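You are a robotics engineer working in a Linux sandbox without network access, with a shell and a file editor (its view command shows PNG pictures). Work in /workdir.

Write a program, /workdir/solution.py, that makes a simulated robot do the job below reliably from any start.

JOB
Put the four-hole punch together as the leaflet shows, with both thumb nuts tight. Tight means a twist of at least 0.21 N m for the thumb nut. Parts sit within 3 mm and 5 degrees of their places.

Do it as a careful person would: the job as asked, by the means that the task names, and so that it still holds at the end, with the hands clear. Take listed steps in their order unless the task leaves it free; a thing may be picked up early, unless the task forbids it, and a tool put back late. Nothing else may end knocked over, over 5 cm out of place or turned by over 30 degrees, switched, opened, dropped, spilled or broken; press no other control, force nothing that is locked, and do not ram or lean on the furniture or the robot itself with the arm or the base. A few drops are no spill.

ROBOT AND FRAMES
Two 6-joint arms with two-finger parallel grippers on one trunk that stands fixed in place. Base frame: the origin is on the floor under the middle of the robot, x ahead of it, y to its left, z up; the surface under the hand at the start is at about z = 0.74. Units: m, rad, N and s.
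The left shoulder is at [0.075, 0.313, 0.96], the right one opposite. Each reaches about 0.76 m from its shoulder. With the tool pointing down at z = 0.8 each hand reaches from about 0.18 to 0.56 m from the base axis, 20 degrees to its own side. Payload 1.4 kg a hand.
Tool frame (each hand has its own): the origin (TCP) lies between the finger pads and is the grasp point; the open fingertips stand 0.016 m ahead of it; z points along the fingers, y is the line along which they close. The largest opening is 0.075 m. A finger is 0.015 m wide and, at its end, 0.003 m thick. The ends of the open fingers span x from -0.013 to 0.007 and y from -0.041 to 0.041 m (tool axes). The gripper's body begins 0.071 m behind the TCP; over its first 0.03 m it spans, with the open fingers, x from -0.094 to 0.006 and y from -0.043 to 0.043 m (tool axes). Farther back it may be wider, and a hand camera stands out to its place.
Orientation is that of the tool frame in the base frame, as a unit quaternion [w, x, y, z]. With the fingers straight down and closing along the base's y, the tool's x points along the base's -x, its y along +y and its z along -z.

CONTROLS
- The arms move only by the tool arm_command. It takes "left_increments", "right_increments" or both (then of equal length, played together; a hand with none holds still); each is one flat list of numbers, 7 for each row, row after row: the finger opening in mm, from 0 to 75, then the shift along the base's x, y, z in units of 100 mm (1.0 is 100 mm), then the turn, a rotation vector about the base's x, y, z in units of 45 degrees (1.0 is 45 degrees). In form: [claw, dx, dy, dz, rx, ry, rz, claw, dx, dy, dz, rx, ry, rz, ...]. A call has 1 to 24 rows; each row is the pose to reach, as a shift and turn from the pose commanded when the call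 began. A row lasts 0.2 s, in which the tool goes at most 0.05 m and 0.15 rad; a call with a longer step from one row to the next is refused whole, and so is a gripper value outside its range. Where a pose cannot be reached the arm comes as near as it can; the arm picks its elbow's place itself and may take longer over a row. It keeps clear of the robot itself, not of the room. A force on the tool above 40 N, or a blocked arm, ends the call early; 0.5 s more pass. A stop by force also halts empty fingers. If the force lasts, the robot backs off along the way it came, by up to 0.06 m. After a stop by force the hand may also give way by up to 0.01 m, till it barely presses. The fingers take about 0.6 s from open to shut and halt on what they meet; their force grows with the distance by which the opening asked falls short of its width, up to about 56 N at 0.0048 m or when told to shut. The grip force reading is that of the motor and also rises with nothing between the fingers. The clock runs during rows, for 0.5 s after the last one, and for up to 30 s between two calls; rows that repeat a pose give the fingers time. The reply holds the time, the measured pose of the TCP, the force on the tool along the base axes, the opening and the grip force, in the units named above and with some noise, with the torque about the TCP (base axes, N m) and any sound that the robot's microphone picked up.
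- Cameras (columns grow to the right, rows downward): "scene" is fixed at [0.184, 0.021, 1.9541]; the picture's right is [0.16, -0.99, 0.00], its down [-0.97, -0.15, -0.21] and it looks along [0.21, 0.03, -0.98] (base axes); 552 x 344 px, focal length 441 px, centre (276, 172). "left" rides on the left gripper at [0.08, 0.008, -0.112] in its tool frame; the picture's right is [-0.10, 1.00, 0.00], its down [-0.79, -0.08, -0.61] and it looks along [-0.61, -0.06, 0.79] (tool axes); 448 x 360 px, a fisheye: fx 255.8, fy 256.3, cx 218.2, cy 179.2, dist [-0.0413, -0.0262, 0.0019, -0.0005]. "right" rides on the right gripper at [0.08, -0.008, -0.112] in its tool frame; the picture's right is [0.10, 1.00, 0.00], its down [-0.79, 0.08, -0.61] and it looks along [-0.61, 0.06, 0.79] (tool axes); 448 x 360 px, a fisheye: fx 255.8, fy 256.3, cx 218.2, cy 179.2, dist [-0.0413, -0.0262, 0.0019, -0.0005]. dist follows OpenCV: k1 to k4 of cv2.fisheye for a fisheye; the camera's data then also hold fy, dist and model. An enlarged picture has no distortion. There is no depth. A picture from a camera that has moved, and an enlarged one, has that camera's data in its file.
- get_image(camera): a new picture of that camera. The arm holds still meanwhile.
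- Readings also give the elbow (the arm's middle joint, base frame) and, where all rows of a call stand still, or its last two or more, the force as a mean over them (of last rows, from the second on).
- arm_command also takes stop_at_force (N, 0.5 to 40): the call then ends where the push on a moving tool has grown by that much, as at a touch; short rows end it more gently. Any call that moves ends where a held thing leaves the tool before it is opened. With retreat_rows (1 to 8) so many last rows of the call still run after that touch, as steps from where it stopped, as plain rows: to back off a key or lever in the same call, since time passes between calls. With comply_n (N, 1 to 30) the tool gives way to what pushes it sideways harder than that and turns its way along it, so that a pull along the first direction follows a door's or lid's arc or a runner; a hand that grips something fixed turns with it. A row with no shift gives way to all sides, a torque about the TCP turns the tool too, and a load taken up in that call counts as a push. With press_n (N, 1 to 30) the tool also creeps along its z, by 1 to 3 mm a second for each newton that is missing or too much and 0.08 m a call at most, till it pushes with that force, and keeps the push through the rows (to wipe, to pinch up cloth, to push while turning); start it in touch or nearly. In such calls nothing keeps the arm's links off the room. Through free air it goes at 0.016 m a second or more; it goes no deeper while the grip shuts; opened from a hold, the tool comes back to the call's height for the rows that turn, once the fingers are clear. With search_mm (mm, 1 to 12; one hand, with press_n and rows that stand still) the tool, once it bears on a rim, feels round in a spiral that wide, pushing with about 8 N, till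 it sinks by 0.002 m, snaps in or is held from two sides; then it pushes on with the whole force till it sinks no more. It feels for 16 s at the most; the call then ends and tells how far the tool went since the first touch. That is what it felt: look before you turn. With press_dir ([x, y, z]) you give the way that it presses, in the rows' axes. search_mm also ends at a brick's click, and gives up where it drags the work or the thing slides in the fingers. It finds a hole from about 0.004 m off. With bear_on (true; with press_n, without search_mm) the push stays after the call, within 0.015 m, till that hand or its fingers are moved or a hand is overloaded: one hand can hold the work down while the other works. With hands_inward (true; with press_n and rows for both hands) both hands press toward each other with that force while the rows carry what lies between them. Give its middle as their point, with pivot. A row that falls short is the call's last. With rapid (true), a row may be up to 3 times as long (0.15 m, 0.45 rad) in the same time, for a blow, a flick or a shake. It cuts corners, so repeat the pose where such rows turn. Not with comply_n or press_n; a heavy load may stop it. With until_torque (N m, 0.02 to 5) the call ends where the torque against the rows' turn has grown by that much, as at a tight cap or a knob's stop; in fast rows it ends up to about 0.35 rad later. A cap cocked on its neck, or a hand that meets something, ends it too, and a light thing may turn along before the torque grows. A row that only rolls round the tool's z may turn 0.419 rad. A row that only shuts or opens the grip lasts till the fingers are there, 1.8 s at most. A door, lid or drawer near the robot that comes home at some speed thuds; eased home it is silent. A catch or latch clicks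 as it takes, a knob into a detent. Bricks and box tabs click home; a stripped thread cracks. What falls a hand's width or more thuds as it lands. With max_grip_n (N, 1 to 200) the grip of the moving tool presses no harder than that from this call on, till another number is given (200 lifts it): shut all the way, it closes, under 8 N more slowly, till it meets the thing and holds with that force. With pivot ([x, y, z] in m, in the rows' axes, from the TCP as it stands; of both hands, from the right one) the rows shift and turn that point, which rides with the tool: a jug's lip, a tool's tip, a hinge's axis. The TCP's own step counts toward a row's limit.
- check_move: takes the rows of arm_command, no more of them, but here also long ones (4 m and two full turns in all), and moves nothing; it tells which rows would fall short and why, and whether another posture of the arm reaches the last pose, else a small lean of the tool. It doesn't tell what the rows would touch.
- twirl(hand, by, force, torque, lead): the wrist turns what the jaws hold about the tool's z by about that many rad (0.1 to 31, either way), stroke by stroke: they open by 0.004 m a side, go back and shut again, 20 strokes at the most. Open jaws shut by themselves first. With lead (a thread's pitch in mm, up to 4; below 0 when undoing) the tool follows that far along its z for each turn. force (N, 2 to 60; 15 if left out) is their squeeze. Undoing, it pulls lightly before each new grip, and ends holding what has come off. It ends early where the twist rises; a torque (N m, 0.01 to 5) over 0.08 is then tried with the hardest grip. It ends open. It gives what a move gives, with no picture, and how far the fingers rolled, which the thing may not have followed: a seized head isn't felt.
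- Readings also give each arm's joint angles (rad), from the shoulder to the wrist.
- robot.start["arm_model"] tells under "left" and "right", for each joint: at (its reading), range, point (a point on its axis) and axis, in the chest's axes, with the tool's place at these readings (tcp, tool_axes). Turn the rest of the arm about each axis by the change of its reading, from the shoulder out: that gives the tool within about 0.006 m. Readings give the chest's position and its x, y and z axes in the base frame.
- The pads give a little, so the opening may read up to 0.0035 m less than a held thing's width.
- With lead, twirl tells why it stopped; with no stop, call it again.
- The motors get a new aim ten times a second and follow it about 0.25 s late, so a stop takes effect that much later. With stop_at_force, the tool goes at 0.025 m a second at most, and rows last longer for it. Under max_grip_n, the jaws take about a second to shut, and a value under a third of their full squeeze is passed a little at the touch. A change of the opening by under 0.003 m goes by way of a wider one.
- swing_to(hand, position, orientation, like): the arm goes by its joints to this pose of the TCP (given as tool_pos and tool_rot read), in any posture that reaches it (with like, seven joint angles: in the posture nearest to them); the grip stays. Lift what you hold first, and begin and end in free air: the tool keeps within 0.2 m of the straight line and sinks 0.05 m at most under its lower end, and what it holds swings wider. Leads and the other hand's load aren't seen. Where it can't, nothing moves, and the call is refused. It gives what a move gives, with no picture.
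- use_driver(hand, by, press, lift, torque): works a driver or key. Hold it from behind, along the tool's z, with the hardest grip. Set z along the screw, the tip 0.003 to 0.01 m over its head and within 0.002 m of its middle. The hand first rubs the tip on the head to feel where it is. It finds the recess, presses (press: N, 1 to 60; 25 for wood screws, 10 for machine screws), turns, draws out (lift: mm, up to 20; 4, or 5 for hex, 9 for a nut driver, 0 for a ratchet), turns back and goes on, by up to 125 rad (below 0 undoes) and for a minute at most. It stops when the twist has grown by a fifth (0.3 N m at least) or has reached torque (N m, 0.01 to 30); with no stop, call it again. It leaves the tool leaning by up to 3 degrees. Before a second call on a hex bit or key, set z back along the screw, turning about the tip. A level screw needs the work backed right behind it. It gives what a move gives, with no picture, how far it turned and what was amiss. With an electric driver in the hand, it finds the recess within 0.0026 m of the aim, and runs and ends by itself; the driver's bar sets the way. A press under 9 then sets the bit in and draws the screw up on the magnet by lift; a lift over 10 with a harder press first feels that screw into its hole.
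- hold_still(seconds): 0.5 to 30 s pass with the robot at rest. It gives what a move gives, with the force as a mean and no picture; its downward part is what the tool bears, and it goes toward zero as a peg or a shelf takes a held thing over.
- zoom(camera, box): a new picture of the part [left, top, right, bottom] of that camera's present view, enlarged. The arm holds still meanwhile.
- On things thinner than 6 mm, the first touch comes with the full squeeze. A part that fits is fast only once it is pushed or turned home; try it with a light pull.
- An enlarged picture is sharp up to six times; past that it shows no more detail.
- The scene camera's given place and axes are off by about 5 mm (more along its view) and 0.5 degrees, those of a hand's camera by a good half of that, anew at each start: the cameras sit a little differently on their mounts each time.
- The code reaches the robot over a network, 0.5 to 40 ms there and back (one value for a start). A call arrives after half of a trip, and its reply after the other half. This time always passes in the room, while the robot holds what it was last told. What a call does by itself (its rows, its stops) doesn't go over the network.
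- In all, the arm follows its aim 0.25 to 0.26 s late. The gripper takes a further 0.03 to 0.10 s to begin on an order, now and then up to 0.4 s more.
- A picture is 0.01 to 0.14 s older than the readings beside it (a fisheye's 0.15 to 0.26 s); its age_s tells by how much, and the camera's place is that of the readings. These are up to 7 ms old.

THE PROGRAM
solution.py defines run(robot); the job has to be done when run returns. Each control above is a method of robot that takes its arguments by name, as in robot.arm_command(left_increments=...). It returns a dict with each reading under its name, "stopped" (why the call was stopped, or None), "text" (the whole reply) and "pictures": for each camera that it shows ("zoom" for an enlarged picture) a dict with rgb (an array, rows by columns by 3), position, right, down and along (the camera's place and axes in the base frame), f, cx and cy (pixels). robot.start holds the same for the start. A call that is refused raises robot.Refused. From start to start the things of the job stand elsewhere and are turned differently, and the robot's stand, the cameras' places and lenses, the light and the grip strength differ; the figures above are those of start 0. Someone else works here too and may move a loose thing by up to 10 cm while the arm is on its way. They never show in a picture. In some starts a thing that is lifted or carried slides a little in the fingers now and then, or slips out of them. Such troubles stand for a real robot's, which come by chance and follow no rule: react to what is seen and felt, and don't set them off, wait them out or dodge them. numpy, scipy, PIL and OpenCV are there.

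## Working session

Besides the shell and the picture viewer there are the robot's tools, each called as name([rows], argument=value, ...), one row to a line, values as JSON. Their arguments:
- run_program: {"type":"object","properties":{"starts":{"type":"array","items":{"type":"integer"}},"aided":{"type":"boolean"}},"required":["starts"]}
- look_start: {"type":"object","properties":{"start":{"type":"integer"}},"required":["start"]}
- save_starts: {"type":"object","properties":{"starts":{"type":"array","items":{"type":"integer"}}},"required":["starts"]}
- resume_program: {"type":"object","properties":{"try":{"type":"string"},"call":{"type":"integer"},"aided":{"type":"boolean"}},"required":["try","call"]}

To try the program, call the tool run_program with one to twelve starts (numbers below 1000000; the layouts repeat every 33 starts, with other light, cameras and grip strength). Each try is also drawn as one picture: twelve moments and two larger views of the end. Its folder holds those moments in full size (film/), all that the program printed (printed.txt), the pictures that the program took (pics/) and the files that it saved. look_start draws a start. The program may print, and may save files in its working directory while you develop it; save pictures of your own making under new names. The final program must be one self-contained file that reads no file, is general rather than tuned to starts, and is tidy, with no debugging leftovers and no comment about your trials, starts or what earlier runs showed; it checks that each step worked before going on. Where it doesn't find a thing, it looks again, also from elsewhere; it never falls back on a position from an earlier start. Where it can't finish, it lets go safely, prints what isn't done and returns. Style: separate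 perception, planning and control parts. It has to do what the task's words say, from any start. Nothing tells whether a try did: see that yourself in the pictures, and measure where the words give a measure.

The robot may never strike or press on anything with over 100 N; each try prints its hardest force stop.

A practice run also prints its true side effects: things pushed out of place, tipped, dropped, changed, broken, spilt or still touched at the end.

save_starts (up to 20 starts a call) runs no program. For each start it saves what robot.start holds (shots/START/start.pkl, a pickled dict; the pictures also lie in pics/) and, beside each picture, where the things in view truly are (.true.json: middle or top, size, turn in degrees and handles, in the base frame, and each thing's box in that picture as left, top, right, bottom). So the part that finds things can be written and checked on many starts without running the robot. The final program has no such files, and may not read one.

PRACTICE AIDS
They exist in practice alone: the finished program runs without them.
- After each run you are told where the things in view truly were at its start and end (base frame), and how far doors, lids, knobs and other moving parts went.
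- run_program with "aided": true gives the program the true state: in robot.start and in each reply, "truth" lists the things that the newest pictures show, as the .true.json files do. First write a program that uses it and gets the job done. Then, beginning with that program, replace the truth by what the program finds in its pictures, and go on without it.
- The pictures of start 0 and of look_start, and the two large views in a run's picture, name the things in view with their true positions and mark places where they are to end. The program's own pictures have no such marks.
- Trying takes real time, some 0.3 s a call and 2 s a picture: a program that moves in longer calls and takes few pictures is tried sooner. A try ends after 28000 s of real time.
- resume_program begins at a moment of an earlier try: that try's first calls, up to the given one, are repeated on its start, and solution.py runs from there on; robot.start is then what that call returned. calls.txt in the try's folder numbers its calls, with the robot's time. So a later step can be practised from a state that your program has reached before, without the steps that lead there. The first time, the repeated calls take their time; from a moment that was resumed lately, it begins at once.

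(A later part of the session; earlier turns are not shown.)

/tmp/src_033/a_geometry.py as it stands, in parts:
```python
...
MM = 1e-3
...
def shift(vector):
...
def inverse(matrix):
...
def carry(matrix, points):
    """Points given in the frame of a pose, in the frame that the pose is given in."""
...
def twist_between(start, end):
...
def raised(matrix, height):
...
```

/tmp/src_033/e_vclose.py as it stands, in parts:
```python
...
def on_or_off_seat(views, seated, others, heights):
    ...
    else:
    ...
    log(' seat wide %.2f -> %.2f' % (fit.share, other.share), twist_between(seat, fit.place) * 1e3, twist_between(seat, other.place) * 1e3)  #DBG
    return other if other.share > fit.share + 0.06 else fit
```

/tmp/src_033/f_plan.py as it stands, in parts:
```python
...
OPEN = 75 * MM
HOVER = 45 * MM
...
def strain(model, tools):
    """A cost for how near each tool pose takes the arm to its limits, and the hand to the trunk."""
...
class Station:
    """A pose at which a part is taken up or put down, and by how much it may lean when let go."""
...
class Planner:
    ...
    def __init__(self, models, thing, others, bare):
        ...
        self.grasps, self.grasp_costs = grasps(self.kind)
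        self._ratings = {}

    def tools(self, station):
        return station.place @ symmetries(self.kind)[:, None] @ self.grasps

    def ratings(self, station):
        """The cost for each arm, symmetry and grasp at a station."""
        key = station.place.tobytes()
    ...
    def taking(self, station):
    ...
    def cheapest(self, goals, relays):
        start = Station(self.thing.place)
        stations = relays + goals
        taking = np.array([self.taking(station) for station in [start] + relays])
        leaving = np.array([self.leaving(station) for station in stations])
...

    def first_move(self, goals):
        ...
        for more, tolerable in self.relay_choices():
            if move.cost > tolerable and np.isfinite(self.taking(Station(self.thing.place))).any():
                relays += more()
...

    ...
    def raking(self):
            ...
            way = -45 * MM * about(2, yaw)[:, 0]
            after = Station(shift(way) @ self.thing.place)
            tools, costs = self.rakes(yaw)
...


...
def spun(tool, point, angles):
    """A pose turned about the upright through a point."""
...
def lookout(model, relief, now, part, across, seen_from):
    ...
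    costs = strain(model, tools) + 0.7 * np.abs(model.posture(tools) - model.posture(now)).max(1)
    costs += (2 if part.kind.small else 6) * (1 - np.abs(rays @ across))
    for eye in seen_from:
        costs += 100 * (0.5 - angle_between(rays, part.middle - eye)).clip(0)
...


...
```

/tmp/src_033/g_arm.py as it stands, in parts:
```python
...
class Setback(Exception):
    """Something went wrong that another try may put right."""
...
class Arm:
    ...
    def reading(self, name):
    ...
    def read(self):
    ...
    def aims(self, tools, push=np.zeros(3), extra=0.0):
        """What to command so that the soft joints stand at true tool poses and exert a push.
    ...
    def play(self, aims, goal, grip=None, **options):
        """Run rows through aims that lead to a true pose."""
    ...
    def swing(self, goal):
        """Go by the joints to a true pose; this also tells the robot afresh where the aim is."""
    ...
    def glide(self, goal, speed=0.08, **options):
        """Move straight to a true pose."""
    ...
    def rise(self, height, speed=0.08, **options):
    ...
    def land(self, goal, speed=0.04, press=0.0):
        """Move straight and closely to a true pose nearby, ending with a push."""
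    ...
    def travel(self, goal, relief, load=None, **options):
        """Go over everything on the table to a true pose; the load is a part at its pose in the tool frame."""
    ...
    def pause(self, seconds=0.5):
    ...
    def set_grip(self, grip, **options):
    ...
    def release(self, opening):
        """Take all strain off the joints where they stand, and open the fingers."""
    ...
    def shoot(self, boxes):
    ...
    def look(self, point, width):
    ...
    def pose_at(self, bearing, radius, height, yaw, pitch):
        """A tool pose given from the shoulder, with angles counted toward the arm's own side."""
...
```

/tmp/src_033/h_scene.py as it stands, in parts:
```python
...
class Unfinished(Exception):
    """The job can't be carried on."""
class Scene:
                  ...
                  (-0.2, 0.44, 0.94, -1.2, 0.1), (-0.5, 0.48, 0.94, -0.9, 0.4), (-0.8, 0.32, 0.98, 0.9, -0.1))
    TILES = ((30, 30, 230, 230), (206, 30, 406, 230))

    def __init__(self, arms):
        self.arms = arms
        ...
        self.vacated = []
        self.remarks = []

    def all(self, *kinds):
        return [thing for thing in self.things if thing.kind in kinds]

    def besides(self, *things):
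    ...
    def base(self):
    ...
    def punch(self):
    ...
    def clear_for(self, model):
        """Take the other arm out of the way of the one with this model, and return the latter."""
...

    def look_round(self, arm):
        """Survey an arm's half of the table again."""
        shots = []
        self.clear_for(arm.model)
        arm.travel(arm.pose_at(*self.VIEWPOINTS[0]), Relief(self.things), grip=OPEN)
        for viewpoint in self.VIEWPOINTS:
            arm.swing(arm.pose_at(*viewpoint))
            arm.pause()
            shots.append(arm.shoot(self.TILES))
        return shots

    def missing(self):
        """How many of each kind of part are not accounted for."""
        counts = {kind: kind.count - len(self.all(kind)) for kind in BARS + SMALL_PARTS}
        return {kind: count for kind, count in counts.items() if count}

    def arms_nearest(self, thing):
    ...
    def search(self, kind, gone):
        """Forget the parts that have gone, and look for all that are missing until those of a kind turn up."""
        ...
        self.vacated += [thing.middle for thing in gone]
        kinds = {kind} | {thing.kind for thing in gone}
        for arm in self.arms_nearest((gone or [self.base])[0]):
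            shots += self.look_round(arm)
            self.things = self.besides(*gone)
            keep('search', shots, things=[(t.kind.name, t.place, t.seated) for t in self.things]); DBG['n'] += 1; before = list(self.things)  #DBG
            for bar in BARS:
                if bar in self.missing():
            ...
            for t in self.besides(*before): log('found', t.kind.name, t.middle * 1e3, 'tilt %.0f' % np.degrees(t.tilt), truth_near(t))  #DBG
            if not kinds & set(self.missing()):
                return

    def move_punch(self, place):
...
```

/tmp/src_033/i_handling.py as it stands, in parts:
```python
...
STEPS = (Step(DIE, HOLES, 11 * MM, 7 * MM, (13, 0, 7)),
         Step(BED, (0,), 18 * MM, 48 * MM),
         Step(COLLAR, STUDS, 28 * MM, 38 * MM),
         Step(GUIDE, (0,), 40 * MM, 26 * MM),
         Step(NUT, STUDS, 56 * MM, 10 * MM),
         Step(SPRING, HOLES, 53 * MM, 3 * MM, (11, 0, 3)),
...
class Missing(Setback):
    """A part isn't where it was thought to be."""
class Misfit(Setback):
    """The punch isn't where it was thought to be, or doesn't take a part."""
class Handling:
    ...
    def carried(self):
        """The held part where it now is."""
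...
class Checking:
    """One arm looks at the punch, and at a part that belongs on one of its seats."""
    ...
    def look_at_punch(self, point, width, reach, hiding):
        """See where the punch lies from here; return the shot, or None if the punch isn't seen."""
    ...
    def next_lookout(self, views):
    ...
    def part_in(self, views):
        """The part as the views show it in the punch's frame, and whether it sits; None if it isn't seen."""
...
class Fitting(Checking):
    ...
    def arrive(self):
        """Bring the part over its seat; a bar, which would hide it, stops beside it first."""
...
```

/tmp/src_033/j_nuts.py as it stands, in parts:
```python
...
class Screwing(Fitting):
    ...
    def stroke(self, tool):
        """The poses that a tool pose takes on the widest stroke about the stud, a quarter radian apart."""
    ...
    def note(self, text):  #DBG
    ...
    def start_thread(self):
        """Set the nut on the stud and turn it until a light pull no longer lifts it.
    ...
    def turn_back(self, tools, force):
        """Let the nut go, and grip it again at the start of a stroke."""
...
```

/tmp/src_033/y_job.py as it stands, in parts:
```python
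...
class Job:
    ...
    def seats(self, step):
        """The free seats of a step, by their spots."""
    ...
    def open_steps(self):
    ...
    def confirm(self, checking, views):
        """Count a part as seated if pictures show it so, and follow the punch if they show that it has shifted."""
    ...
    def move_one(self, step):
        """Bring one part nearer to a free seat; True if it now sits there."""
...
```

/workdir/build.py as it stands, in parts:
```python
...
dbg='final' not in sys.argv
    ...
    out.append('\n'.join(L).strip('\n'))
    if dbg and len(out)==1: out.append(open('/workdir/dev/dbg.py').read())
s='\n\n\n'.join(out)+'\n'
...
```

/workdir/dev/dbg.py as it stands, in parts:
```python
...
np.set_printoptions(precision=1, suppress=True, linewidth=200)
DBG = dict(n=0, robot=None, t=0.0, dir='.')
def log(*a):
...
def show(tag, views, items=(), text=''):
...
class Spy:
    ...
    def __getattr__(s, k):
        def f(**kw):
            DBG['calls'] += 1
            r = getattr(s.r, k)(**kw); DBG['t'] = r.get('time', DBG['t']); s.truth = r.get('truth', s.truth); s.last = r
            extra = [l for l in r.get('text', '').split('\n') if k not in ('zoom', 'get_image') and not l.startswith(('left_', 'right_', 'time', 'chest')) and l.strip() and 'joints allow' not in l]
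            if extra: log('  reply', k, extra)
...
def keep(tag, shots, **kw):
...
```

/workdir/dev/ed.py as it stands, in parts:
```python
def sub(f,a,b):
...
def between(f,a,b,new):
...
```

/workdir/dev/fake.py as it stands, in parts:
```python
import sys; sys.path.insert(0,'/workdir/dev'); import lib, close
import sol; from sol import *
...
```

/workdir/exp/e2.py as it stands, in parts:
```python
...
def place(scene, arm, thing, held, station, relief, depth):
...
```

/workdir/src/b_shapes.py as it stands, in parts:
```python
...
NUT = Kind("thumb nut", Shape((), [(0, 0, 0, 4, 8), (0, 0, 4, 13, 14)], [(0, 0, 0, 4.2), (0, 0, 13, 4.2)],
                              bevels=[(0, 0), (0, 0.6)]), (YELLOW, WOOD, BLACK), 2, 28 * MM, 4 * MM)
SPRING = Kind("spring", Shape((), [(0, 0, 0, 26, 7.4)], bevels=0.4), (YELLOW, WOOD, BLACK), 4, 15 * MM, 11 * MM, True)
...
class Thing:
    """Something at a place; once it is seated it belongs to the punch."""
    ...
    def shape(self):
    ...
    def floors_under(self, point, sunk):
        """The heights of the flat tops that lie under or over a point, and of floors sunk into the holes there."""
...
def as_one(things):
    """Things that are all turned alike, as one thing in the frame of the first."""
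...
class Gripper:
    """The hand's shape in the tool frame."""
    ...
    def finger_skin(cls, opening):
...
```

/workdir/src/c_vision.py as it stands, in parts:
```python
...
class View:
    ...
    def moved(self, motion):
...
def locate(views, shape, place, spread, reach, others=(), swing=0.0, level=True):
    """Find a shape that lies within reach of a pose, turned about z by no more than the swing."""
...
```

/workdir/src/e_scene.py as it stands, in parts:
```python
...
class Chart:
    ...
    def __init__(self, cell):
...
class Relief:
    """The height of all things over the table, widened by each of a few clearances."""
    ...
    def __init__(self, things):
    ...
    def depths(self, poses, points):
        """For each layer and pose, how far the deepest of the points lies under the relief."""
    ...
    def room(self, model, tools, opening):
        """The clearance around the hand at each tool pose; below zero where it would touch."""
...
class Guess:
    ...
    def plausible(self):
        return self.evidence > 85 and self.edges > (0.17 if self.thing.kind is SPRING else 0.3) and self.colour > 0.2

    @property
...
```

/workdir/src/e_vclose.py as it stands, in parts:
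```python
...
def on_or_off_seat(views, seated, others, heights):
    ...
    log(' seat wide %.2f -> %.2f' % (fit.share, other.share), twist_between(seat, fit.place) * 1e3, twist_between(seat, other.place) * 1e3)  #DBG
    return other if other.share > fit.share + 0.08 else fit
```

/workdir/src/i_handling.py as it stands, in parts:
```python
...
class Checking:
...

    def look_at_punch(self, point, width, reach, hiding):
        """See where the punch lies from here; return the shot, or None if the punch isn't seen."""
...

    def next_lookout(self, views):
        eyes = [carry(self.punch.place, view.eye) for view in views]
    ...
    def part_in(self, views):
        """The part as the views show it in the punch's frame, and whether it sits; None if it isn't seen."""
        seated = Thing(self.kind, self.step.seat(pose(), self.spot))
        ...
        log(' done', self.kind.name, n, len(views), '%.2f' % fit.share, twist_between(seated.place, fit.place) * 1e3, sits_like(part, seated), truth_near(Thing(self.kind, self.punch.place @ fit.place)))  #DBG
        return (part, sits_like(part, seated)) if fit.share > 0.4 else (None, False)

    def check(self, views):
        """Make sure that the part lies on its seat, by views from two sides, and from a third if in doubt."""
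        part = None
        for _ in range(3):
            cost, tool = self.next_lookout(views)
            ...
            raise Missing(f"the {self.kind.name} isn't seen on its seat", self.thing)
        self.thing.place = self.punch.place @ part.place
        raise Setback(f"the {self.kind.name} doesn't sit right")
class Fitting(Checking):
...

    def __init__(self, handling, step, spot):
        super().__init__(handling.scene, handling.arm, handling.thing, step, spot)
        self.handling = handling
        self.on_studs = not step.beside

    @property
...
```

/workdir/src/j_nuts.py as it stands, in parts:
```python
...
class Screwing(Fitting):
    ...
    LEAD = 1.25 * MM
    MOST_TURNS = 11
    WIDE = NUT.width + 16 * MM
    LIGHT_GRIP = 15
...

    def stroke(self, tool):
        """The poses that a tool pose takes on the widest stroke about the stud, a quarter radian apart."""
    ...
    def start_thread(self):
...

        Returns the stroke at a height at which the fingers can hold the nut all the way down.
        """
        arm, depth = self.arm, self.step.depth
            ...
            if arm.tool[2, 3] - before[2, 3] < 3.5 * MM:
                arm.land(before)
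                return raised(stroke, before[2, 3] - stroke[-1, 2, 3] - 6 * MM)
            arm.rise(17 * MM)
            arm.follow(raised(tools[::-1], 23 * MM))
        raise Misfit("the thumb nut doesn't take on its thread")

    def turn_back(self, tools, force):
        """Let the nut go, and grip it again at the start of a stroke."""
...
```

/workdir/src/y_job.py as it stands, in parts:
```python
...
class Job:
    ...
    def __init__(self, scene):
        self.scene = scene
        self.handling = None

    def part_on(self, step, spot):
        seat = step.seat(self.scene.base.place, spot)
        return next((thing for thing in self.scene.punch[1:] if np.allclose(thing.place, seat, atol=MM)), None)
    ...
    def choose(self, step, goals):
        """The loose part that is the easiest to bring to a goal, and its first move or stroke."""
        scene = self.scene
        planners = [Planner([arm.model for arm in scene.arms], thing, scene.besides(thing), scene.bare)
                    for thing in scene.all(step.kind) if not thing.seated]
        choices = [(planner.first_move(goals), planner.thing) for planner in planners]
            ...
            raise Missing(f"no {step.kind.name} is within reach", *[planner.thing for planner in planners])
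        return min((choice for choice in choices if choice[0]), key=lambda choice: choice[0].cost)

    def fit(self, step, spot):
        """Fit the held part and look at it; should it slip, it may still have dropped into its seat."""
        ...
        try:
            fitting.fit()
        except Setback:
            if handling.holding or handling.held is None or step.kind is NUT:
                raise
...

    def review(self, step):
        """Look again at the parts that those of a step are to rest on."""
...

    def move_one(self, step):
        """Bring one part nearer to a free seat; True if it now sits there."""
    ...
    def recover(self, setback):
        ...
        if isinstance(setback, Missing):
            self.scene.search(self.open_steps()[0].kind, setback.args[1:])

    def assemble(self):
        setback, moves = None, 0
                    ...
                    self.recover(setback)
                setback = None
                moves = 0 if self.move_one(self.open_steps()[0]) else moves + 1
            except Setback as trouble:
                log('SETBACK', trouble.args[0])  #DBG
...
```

```bash
cd /workdir; cat > /tmp/w/e6.py <<'EOF'
import sys; sys.path.insert(0,'/workdir/dev')
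from ed import *
sub('e_vclose.py','other.share > fit.share + 0.08','other.share > fit.share + 0.06')
sub('e_scene.py','''        return self.evidence > 85 and self.edges > (0.17 if self.thing.kind is SPRING else 0.3) and self.colour > 0.2
''','''        evidence, edges = (58, 0.14) if self.thing.kind is SPRING else (85, 0.3)
        return self.evidence > evidence and self.edges > edges and self.colour > 0.19
''')
# planner: lying parts
sub('f_plan.py','''        self._ratings = {}

    def tools''','''        self._ratings = {}
        # A lying part may be seen a little too low, which would leave the fingertips no room under it.
        sunk = self.relief.depths(thing.place[None], thing.shape.skin)[0, 0]
        lying = self.kind.small and abs(thing.place[2, 2]) < 0.5
        self.start = Station(raised(thing.place, sunk if lying and 0 < sunk < 5 * MM else 0.0))

    def tools''')
sub('f_plan.py','''        start = Station(self.thing.place)
        stations = relays + goals
''','''        start, stations = self.start, relays + goals
''')
sub('f_plan.py','np.isfinite(self.taking(Station(self.thing.place))).any()','np.isfinite(self.taking(self.start)).any()')
sub('f_plan.py','after = Station(shift(way) @ self.thing.place)','after = Station(shift(way) @ self.start.place)')
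sub('f_plan.py','''    costs += (2 if part.kind.small else 6) * (1 - np.abs(rays @ across))
''','''    costs += (3 if part.kind.small else 6) * (0.8 - np.abs(rays @ across)).clip(0)
''')
# check
between('i_handling.py','    def look_at_punch(self','    def next_lookout','''    def look_at_punch(self, point, width, reach, hiding=(), with_parts=()):
        """See where the punch lies from here; return the shot, or None if the punch isn't seen."""
        shot = self.arm.look(point, width)
        spread = [0.005, 0.005, 1.5 * reach, reach, reach, 0.003]
        keep('ref', [shot], kind=self.kind.name, place=self.punch.place, hiding=[(t.kind.name, t.place) for t in hiding], punch=[(t.kind.name, t.place) for t in self.scene.punch if t is not self.thing])  #DBG
        fit = locate(shot.views(), as_one([self.punch, *with_parts]).shape, self.punch.place, spread, reach, hiding)
        show('ref', shot.views(), [Thing(self.punch.kind, fit.place)] + list(hiding), '%.2f' % fit.share)  #DBG
        log(' ref %.2f %.0f' % (fit.share, fit.length * 1e3), twist_between(self.seat, self.step.seat(fit.place, self.spot)) * 1e3, 'sd', np.sqrt(np.diag(np.linalg.inv(fit.information + np.diag(1 / np.square(spread))))) * 1e3)  #DBG
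        if fit.share < 0.45:
            return None
        self.punch.place = fit.place
        return shot

    def view_from_here(self):
        """The views of the seat, with their cameras placed in the punch's frame.

        A close view may show little of the punch but its long edges, so a small part helps to place it.
        """
        part = Thing(self.kind, self.seat)
        if self.kind.small:
            shot = self.look_at_punch(part.middle, 0.14, 7 * MM, with_parts=[part])
        else:
            shot = self.look_at_punch(part.middle, 0.4, 7 * MM, hiding=[part])
        return [view.moved(inverse(self.punch.place)) for view in shot.views()] if shot else []

''')
sub('i_handling.py','''"""The part as the views show it in the punch's frame, and whether it sits; None if it isn't seen."""''','''"""The part as the views show it in the punch's frame, whether it sits, and how well it is seen."""''')
sub('i_handling.py','''        return (part, sits_like(part, seated)) if fit.share > 0.4 else (None, False)
''','''        return part, sits_like(part, seated), fit.share
''')
between('i_handling.py','''        part = None
        for _ in range(3):''','''        self.thing.place = self.punch.place @ part.place''','''        part, sits, share = None, False, 0.0
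        for _ in range(3):
            cost, tool = self.next_lookout(views)
            if np.isfinite(cost):
                self.arm.travel(tool, Relief(self.scene.things), grip=OPEN)
                views = views + self.view_from_here()
            if len(views) > 1:
                part, sits, share = self.part_in(views)
                if len(views) > 2 or (sits and share > 0.57):
                    break
        if not views:
            raise Misfit("the punch isn't seen")
        if share < 0.4:
            raise Missing(f"the {self.kind.name} isn't seen on its seat", self.thing)
        if sits:
            return
''')
# nuts
between('j_nuts.py','    def stroke(self','    def stroke(self','''    def __init__(self, handling, step, spot):
        super().__init__(handling, step, spot)
        self.tools, self.turns = None, 0.0

''')
sub('j_nuts.py','''    MOST_TURNS = 11
''','''    LEAST_TURNS, MOST_TURNS = 4.0, 11.0
''')
sub('j_nuts.py','''                arm.land(before)
                return raised(stroke, before[2, 3] - stroke[-1, 2, 3] - 6 * MM)
''','''                arm.land(before)
                tips = carry(before @ inverse(arm.tool), self.handling.carried.corners)[:, 2].min()
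                tips = carry(before, Gripper.finger_skin(NUT.width))[:, 2].min() - tips
                log('  nut h %.1f' % (tips * 1e3))  #DBG
                return raised(stroke, before[2, 3] - stroke[-1, 2, 3] + 3.2 * MM - tips)
''')
sub('j_nuts.py','''                tips = carry(before @ inverse(arm.tool), self.handling.carried.corners)[:, 2].min()
                tips = carry(before, Gripper.finger_skin(NUT.width))[:, 2].min() - tips
''','''                face = (before @ self.handling.held.place)[2, 3]
                tips = carry(before, Gripper.finger_skin(NUT.width))[:, 2].min() - face
''')
sub('j_nuts.py','''        Returns the stroke at a height at which the fingers can hold the nut all the way down.
''','''        Returns the stroke at a height at which the fingers hold the nut all the way down and clear the guide bar.
''')
between('j_nuts.py','    def turn_back(self',None,'''    def turn_back(self, force):
        """Let the nut go, and grip it again at the start of a stroke."""
        arm, tools = self.arm, self.tools
        arm.release(self.WIDE)
        now = np.linalg.norm(twist_between(arm.goal, tools), axis=1).argmin()
        arm.play(arm.aims(np.concatenate([tools[now::-1], tools[:1]])), tools[0], rapid=True)
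        arm.set_grip(0, max_grip_n=force)
        if not self.handling.holding:
            self.note('missed')  #DBG
            self.tools = raised(tools, 2 * MM if arm.opening > NUT.width else -2 * MM)
            raise Setback("the fingers missed the thumb nut on its stud")

    def run_down(self):
        """Turn the nut through a stroke with a light grip; False if the twist rose on the way."""
        self.turn_back(self.LIGHT_GRIP)
        try:
            self.arm.play(self.arm.aims(self.tools[1:]), self.tools[-1], rapid=True, until_torque=0.2)
        except Stopped:
            self.note('stopped')  #DBG
            return False
        self.note('stroke')  #DBG
        self.turns += np.linalg.norm(twist_between(self.tools[:-1], self.tools[1:])[:, :3], axis=1).sum() / (2 * np.pi)
        return True

    def tighten(self):
        """Turn the nut in small steps with the hardest grip; True once the twist shows that it is tight."""
        arm, twists = self.arm, []
        self.turn_back(arm.FULL_GRIP)
        for tool in spun(self.tools[0], self.axis, -0.04 * np.arange(1, 26)):
            arm.play([arm.aims(tool)] * 2, tool)
            twists.append(arm.reading("moment")[2])
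            if twists[-1] > self.AIMED_TWIST:
                break
        log('  twists', twists); self.note('tight')  #DBG
        return twists[-1] > self.AIMED_TWIST or np.mean(twists[-3:]) > self.LEAST_TWIST

    def screw_down(self):
        """Turn the nut stroke by stroke until it is tight, and lift the hand off it.

        If it comes tight far too soon, the fingers may have caught the guide bar, so they go on a little higher.
        """
        tight, setbacks, lifts = False, 0, 0
        while not tight and setbacks < 8:
            try:
                if self.turns > self.MOST_TURNS or not self.run_down():
                    tight = self.tighten()
                    setbacks += not tight
            except Setback as setback:  #DBG
                log('  nut setback', setback.args[0]); setbacks += 1  #DBG
            except Setback:
                setbacks += 1
            if tight and self.turns < self.LEAST_TURNS and lifts < 2:
                self.tools, tight, lifts = raised(self.tools, 2 * MM), False, lifts + 1
        log('  nut turns %.1f' % self.turns)  #DBG
        self.arm.release(self.WIDE)
        self.arm.rise(HOVER)
        if not tight:
            raise Unfinished("a thumb nut doesn't come tight")

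    def fit(self):
        self.arrive()
        self.tools = self.start_thread()
        self.axis = self.seat[:3, 3]
        self.thing.place, self.handling.held = self.seat, None
        self.screw_down()

    def check(self, views):
        """A nut that is seen to stand high is turned on; if it still isn't seen to be down, that is reported."""
        for last in (False, False, True):
            try:
                return super().check(views)
            except Setback as doubt:
                log('DOUBT', doubt.args[0])  #DBG
                if last:
                    return self.scene.remarks.append(doubt.args[0])
            self.tools, self.turns = raised(self.tools, 1.5 * MM), self.LEAST_TURNS
            self.arm.travel(raised(self.tools[0], HOVER), Relief(self.scene.things), grip=OPEN)
            self.arm.glide(self.tools[0], grip=self.WIDE)
            self.screw_down()
            views = self.view_from_here()
''')
sub('j_nuts.py','self.tools, self.turns = None, 0.0','self.tools, self.axis, self.turns = None, None, 0.0')
# job
sub('y_job.py','''        """The loose part that is the easiest to bring to a goal, and its first move or stroke."""''','''        """The loose part that is the easiest to bring to a goal, and its first move or stroke.

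        A part that lies loose on the punch comes first, as it may be in the way of the others.
        """''')
sub('y_job.py','''        return min((choice for choice in choices if choice[0]), key=lambda choice: choice[0].cost)
''','''        return min((choice for choice in choices if choice[0]),
                   key=lambda choice: (not scene.base.floors_under(choice[1].middle, 0), choice[0].cost))
''')
between('y_job.py','    def review(self','    def move_one','''    def inspect(self, thing, step, spot):
        """Look at a seat and its part with the arm that gets there best."""
        checking = min((Checking(self.scene, arm, thing, step, spot) for arm in self.scene.arms),
                       key=lambda checking: checking.next_lookout([])[0])
        self.scene.clear_for(checking.arm.model)
        self.confirm(checking, [])

    def review(self, step):
        """Look again at the parts that those of a step are to rest on."""
        for earlier in STEPS:
            for spot in earlier.spots if earlier.kind is self.RESTS_ON.get(step.kind) else ():
                thing = self.part_on(earlier, spot)
                if thing and not (spot in step.spots and self.part_on(step, spot)):
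                    self.inspect(thing, earlier, spot)

    def search_seats(self, step):
        """Parts that aren't found anywhere else may have got onto their seats unseen."""
        for spot, seat in self.seats(step).items():
            if step.kind in self.scene.missing() and (step, spot) in self.tried:
                thing = Thing(step.kind, seat)
                self.scene.things.append(thing)
                try:
                    self.inspect(thing, step, spot)
                except Missing:
                    self.scene.things.remove(thing)

''')
sub('y_job.py','''        self.handling = None

    def part_on''','''        self.handling = None
        self.tried = set()

    def part_on''')
sub('y_job.py','''        try:
            fitting.fit()
''','''        self.tried.add((step, spot))
        try:
            fitting.fit()
''')
sub('y_job.py','''            self.scene.search(self.open_steps()[0].kind, setback.args[1:])
''','''            self.scene.search(self.open_steps()[0].kind, setback.args[1:])
            self.search_seats(self.open_steps()[0])
''')
sub('y_job.py','''                setback = None
                moves = 0 if self.move_one(self.open_steps()[0]) else moves + 1
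''','''                setback = None
                moves = 0 if not self.open_steps() or self.move_one(self.open_steps()[0]) else moves + 1
''')
# searching
between('h_scene.py','    def look_round(self','    def missing','''    def look_round(self, arm):
        """Survey an arm's half of the table again, each time from somewhat other poses."""
        shots, relief = [], Relief(self.things)
        self.rounds[arm] += 1
        change = np.outer([np.sin(2.2 * (self.rounds[arm] - 1)), 0], [0.12, 0, 0, 0.5, 0])
        self.clear_for(arm.model)
        arm.travel(arm.pose_at(*self.VIEWPOINTS[0]), relief, grip=OPEN)
        for viewpoint in self.VIEWPOINTS:
            tools = np.array([arm.pose_at(*varied) for varied in viewpoint + change])
            fine = (strain(arm.model, tools) < 4) & (relief.room(arm.model, tools, OPEN) >= 10 * MM)
            arm.swing(tools[0 if fine[0] else 1])
            arm.pause()
            shots.append(arm.shoot(self.TILES))
        return shots

''')
sub('h_scene.py','''        self.remarks = []
''','''        self.remarks = []
        self.rounds = dict.fromkeys(arms, 0)
        self.searches_in_vain = 0
''')
sub('h_scene.py','''        kinds = {kind} | {thing.kind for thing in gone}
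''','''        kinds = {kind} | {thing.kind for thing in gone}
        if self.searches_in_vain >= self.MOST_SEARCHES:
            raise Unfinished(f"a {kind.name} isn't found")
        self.searches_in_vain += 1
''')
sub('h_scene.py','''            if not kinds & set(self.missing()):
                return
''','''            if self.besides(*known):
                self.searches_in_vain = 0
            if not kinds & set(self.missing()):
                return
''')
sub('h_scene.py','''            self.things = self.besides(*gone)
''','''            self.things = self.besides(*gone)
            known = list(self.things)
''')
sub('h_scene.py','''    TILES = ((30, 30, 230, 230), (206, 30, 406, 230))
''','''    TILES = ((30, 30, 230, 230), (206, 30, 406, 230))
    MOST_SEARCHES = 3
''')
s=open('/workdir/dev/dbg.py').read()
s=s.replace("""            DBG['calls'] += 1
""","""            DBG['calls'] += 1
            if DBG['calls'] == CAP: raise Unfinished('call cap')
""").replace("DBG = dict(","CAP = 1300\nDBG = dict(")
open('/workdir/dev/dbg.py','w').write(s)
EOF
python3 /tmp/w/e6.py && python3 build.py && cat dev/fake.py | head -50
```

```text
3185 lines
import sys; sys.path.insert(0,'/workdir/dev'); import lib, close
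import sol; from sol import *
def fake_scene(run='019_start7'):
    scene=close.load(run); spy=DBG['robot']; arms={a.side:a for a in scene.arms}
    pic=pickle.load(open('/workdir/runs/025_start7/dbg/held0002.pkl','rb'))['shots'][0][3][0]
    class Fake:
        Refused=Exception; width=0.02; t=0; stuck=False
        def __init__(s): s.aim={k:a.aim.copy() for k,a in arms.items()}; s.grip={k:.075 for k in arms}; s.start=spy.start
        def reply(s):
            r=dict(spy.start); r.update(stopped=None,text='',time=s.t)
            for k in arms:
                r[k+'_tool_pos']=s.aim[k][:3,3]; r[k+'_tool_rot']=Rotation.from_matrix(s.aim[k][:3,:3]).as_quat(scalar_first=True); r[k+'_gripper_width']=s.grip[k] or s.width
            return r
        def arm_command(s,**kw):
            for k in arms:
                if k+'_increments' in kw:
                    R=np.reshape(kw[k+'_increments'],(-1,7)); assert 1<=len(R)<=24 and (R[:,0]>=0).all() and (R[:,0]<=75.0001).all()
                    P=twisted(s.aim[k],np.c_[R[:,4:]*np.pi/4,R[:,1:4]/10]); Q=np.concatenate([s.aim[k][None],P]); d=twist_between(Q[:-1],Q[1:]); f=3 if kw.get('rapid') else 1
                    assert np.linalg.norm(d[:,:3],axis=1).max()<.15*f and np.linalg.norm(d[:,3:],axis=1).max()<.05*f, d
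                    s.aim[k]=P[-1]; s.grip[k]=R[-1,0]/1e3; s.t+=.5+.2*len(R)
            return s.reply()
        def swing_to(s,hand,position,orientation,like): s.aim[hand]=pose(Rotation.from_quat(orientation,scalar_first=True).as_matrix(),position); s.t+=2; return s.reply()
        def hold_still(s,seconds): s.t+=seconds; return s.reply()
        def zoom(s,camera,box):
            assert 0<=box[0]<box[2]<=448 and 0<=box[1]<box[3]<=360,box
            C=s.aim[camera]@arms[camera].given_mount; p=dict(pic); p.update(right=C[:3,0],down=C[:3,1],along=C[:3,2],position=C[:3,3],f=300); return dict(pictures=dict(zoom=p),time=s.t)
    spy.r=Fake()
    real=sol.refine
    def refine(views,shape,place,*a,**k):
        f=real(views,shape,place,*a,**k); return Fit(place,f.information,0.9,0.3)
    sol.refine=refine
    sol.locate=lambda views,shape,place,spread,reach,others=(),swing=0,level=True: refine(views,shape,place,spread,reach,others)
    def near(views,thing,others): spy.r.width=thing.kind.width-.001; return thing.place
    sol.small_part_closely=sol.bar_closely=near
    return scene
if __name__=='__main__':
    scene=fake_scene(*sys.argv[1:]); DBG['twist']=2; job=Job(scene); open('/tmp/w/log.txt','w')
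    Arm.SLACK=Arm.SLACK*0; land=Arm.land
    def fake_land(s,goal,speed=.04,press=0):
        f=sys._getframe(1); n=f.f_code.co_name
        if n=='start_thread' and speed==.02 and not press: return
        if n=='sound': goal=f.f_locals['touch']
        if n=='sink': goal=raised(goal,max(0,(f.f_locals['self'].tool()-goal)[2,3]))
        land(s,goal,speed,press)
    Arm.land=fake_land
    Screwing.AIMED_TWIST=-1; Screwing.MOST_TURNS=2
    job.assemble(); job.stand_clear(); print(DBG['t'],DBG['calls'],time.process_time())
```

```bash
cd /workdir && wc -l src/*.py && ls runs | tail -20 && cat dev/fake.py
```

```text
   197 src/a_geometry.py
   319 src/b_shapes.py
   326 src/c_vision.py
   156 src/d_calib.py
   485 src/e_scene.py
   160 src/e_vclose.py
   345 src/f_plan.py
   230 src/g_arm.py
   160 src/h_scene.py
   421 src/i_handling.py
   144 src/j_nuts.py
   157 src/y_job.py
    18 src/z_run.py
  3118 total
029_start8
029_start9
030_start0
030_start1
030_start11
030_start12
030_start16
030_start18
030_start2
030_start3
030_start5
030_start7
030_start8
030_start9
031_start9
032_start9
033_start0
033_start12
033_start5
033_start9
import sys; sys.path.insert(0,'/workdir/dev'); import lib, close
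import sol; from sol import *
def fake_scene(run='019_start7'):
    scene=close.load(run); spy=DBG['robot']; arms={a.side:a for a in scene.arms}
    pic=pickle.load(open('/workdir/runs/025_start7/dbg/held0002.pkl','rb'))['shots'][0][3][0]
    class Fake:
        Refused=Exception; width=0.02; t=0; stuck=False
        def __init__(s): s.aim={k:a.aim.copy() for k,a in arms.items()}; s.grip={k:.075 for k in arms}; s.start=spy.start
        def reply(s):
            r=dict(spy.start); r.update(stopped=None,text='',time=s.t)
            for k in arms:
                r[k+'_tool_pos']=s.aim[k][:3,3]; r[k+'_tool_rot']=Rotation.from_matrix(s.aim[k][:3,:3]).as_quat(scalar_first=True); r[k+'_gripper_width']=s.grip[k] or s.width
            return r
        def arm_command(s,**kw):
            for k in arms:
                if k+'_increments' in kw:
                    R=np.reshape(kw[k+'_increments'],(-1,7)); assert 1<=len(R)<=24 and (R[:,0]>=0).all() and (R[:,0]<=75.0001).all()
                    P=twisted(s.aim[k],np.c_[R[:,4:]*np.pi/4,R[:,1:4]/10]); Q=np.concatenate([s.aim[k][None],P]); d=twist_between(Q[:-1],Q[1:]); f=3 if kw.get('rapid') else 1
                    assert np.linalg.norm(d[:,:3],axis=1).max()<.15*f and np.linalg.norm(d[:,3:],axis=1).max()<.05*f, d
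                    s.aim[k]=P[-1]; s.grip[k]=R[-1,0]/1e3; s.t+=.5+.2*len(R)
            return s.reply()
        def swing_to(s,hand,position,orientation,like): s.aim[hand]=pose(Rotation.from_quat(orientation,scalar_first=True).as_matrix(),position); s.t+=2; return s.reply()
        def hold_still(s,seconds): s.t+=seconds; return s.reply()
        def zoom(s,camera,box):
            assert 0<=box[0]<box[2]<=448 and 0<=box[1]<box[3]<=360,box
            C=s.aim[camera]@arms[camera].given_mount; p=dict(pic); p.update(right=C[:3,0],down=C[:3,1],along=C[:3,2],position=C[:3,3],f=300); return dict(pictures=dict(zoom=p),time=s.t)
    spy.r=Fake()
    real=sol.refine
    def refine(views,shape,place,*a,**k):
        f=real(views,shape,place,*a,**k); return Fit(place,f.information,0.9,0.3)
    sol.refine=refine
    sol.locate=lambda views,shape,place,spread,reach,others=(),swing=0,level=True: refine(views,shape,place,spread,reach,others)
    def near(views,thing,others): spy.r.width=thing.kind.width-.001; return thing.place
    sol.small_part_closely=sol.bar_closely=near
    return scene
if __name__=='__main__':
    scene=fake_scene(*sys.argv[1:]); DBG['twist']=2; job=Job(scene); open('/tmp/w/log.txt','w')
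    Arm.SLACK=Arm.SLACK*0; land=Arm.land
    def fake_land(s,goal,speed=.04,press=0):
        f=sys._getframe(1); n=f.f_code.co_name
        if n=='start_thread' and speed==.02 and not press: return
        if n=='sound': goal=f.f_locals['touch']
        if n=='sink': goal=raised(goal,max(0,(f.f_locals['self'].tool()-goal)[2,3]))
        land(s,goal,speed,press)
    Arm.land=fake_land
    Screwing.AIMED_TWIST=-1; Screwing.MOST_TURNS=2
    job.assemble(); job.stand_clear(); print(DBG['t'],DBG['calls'],time.process_time())
```

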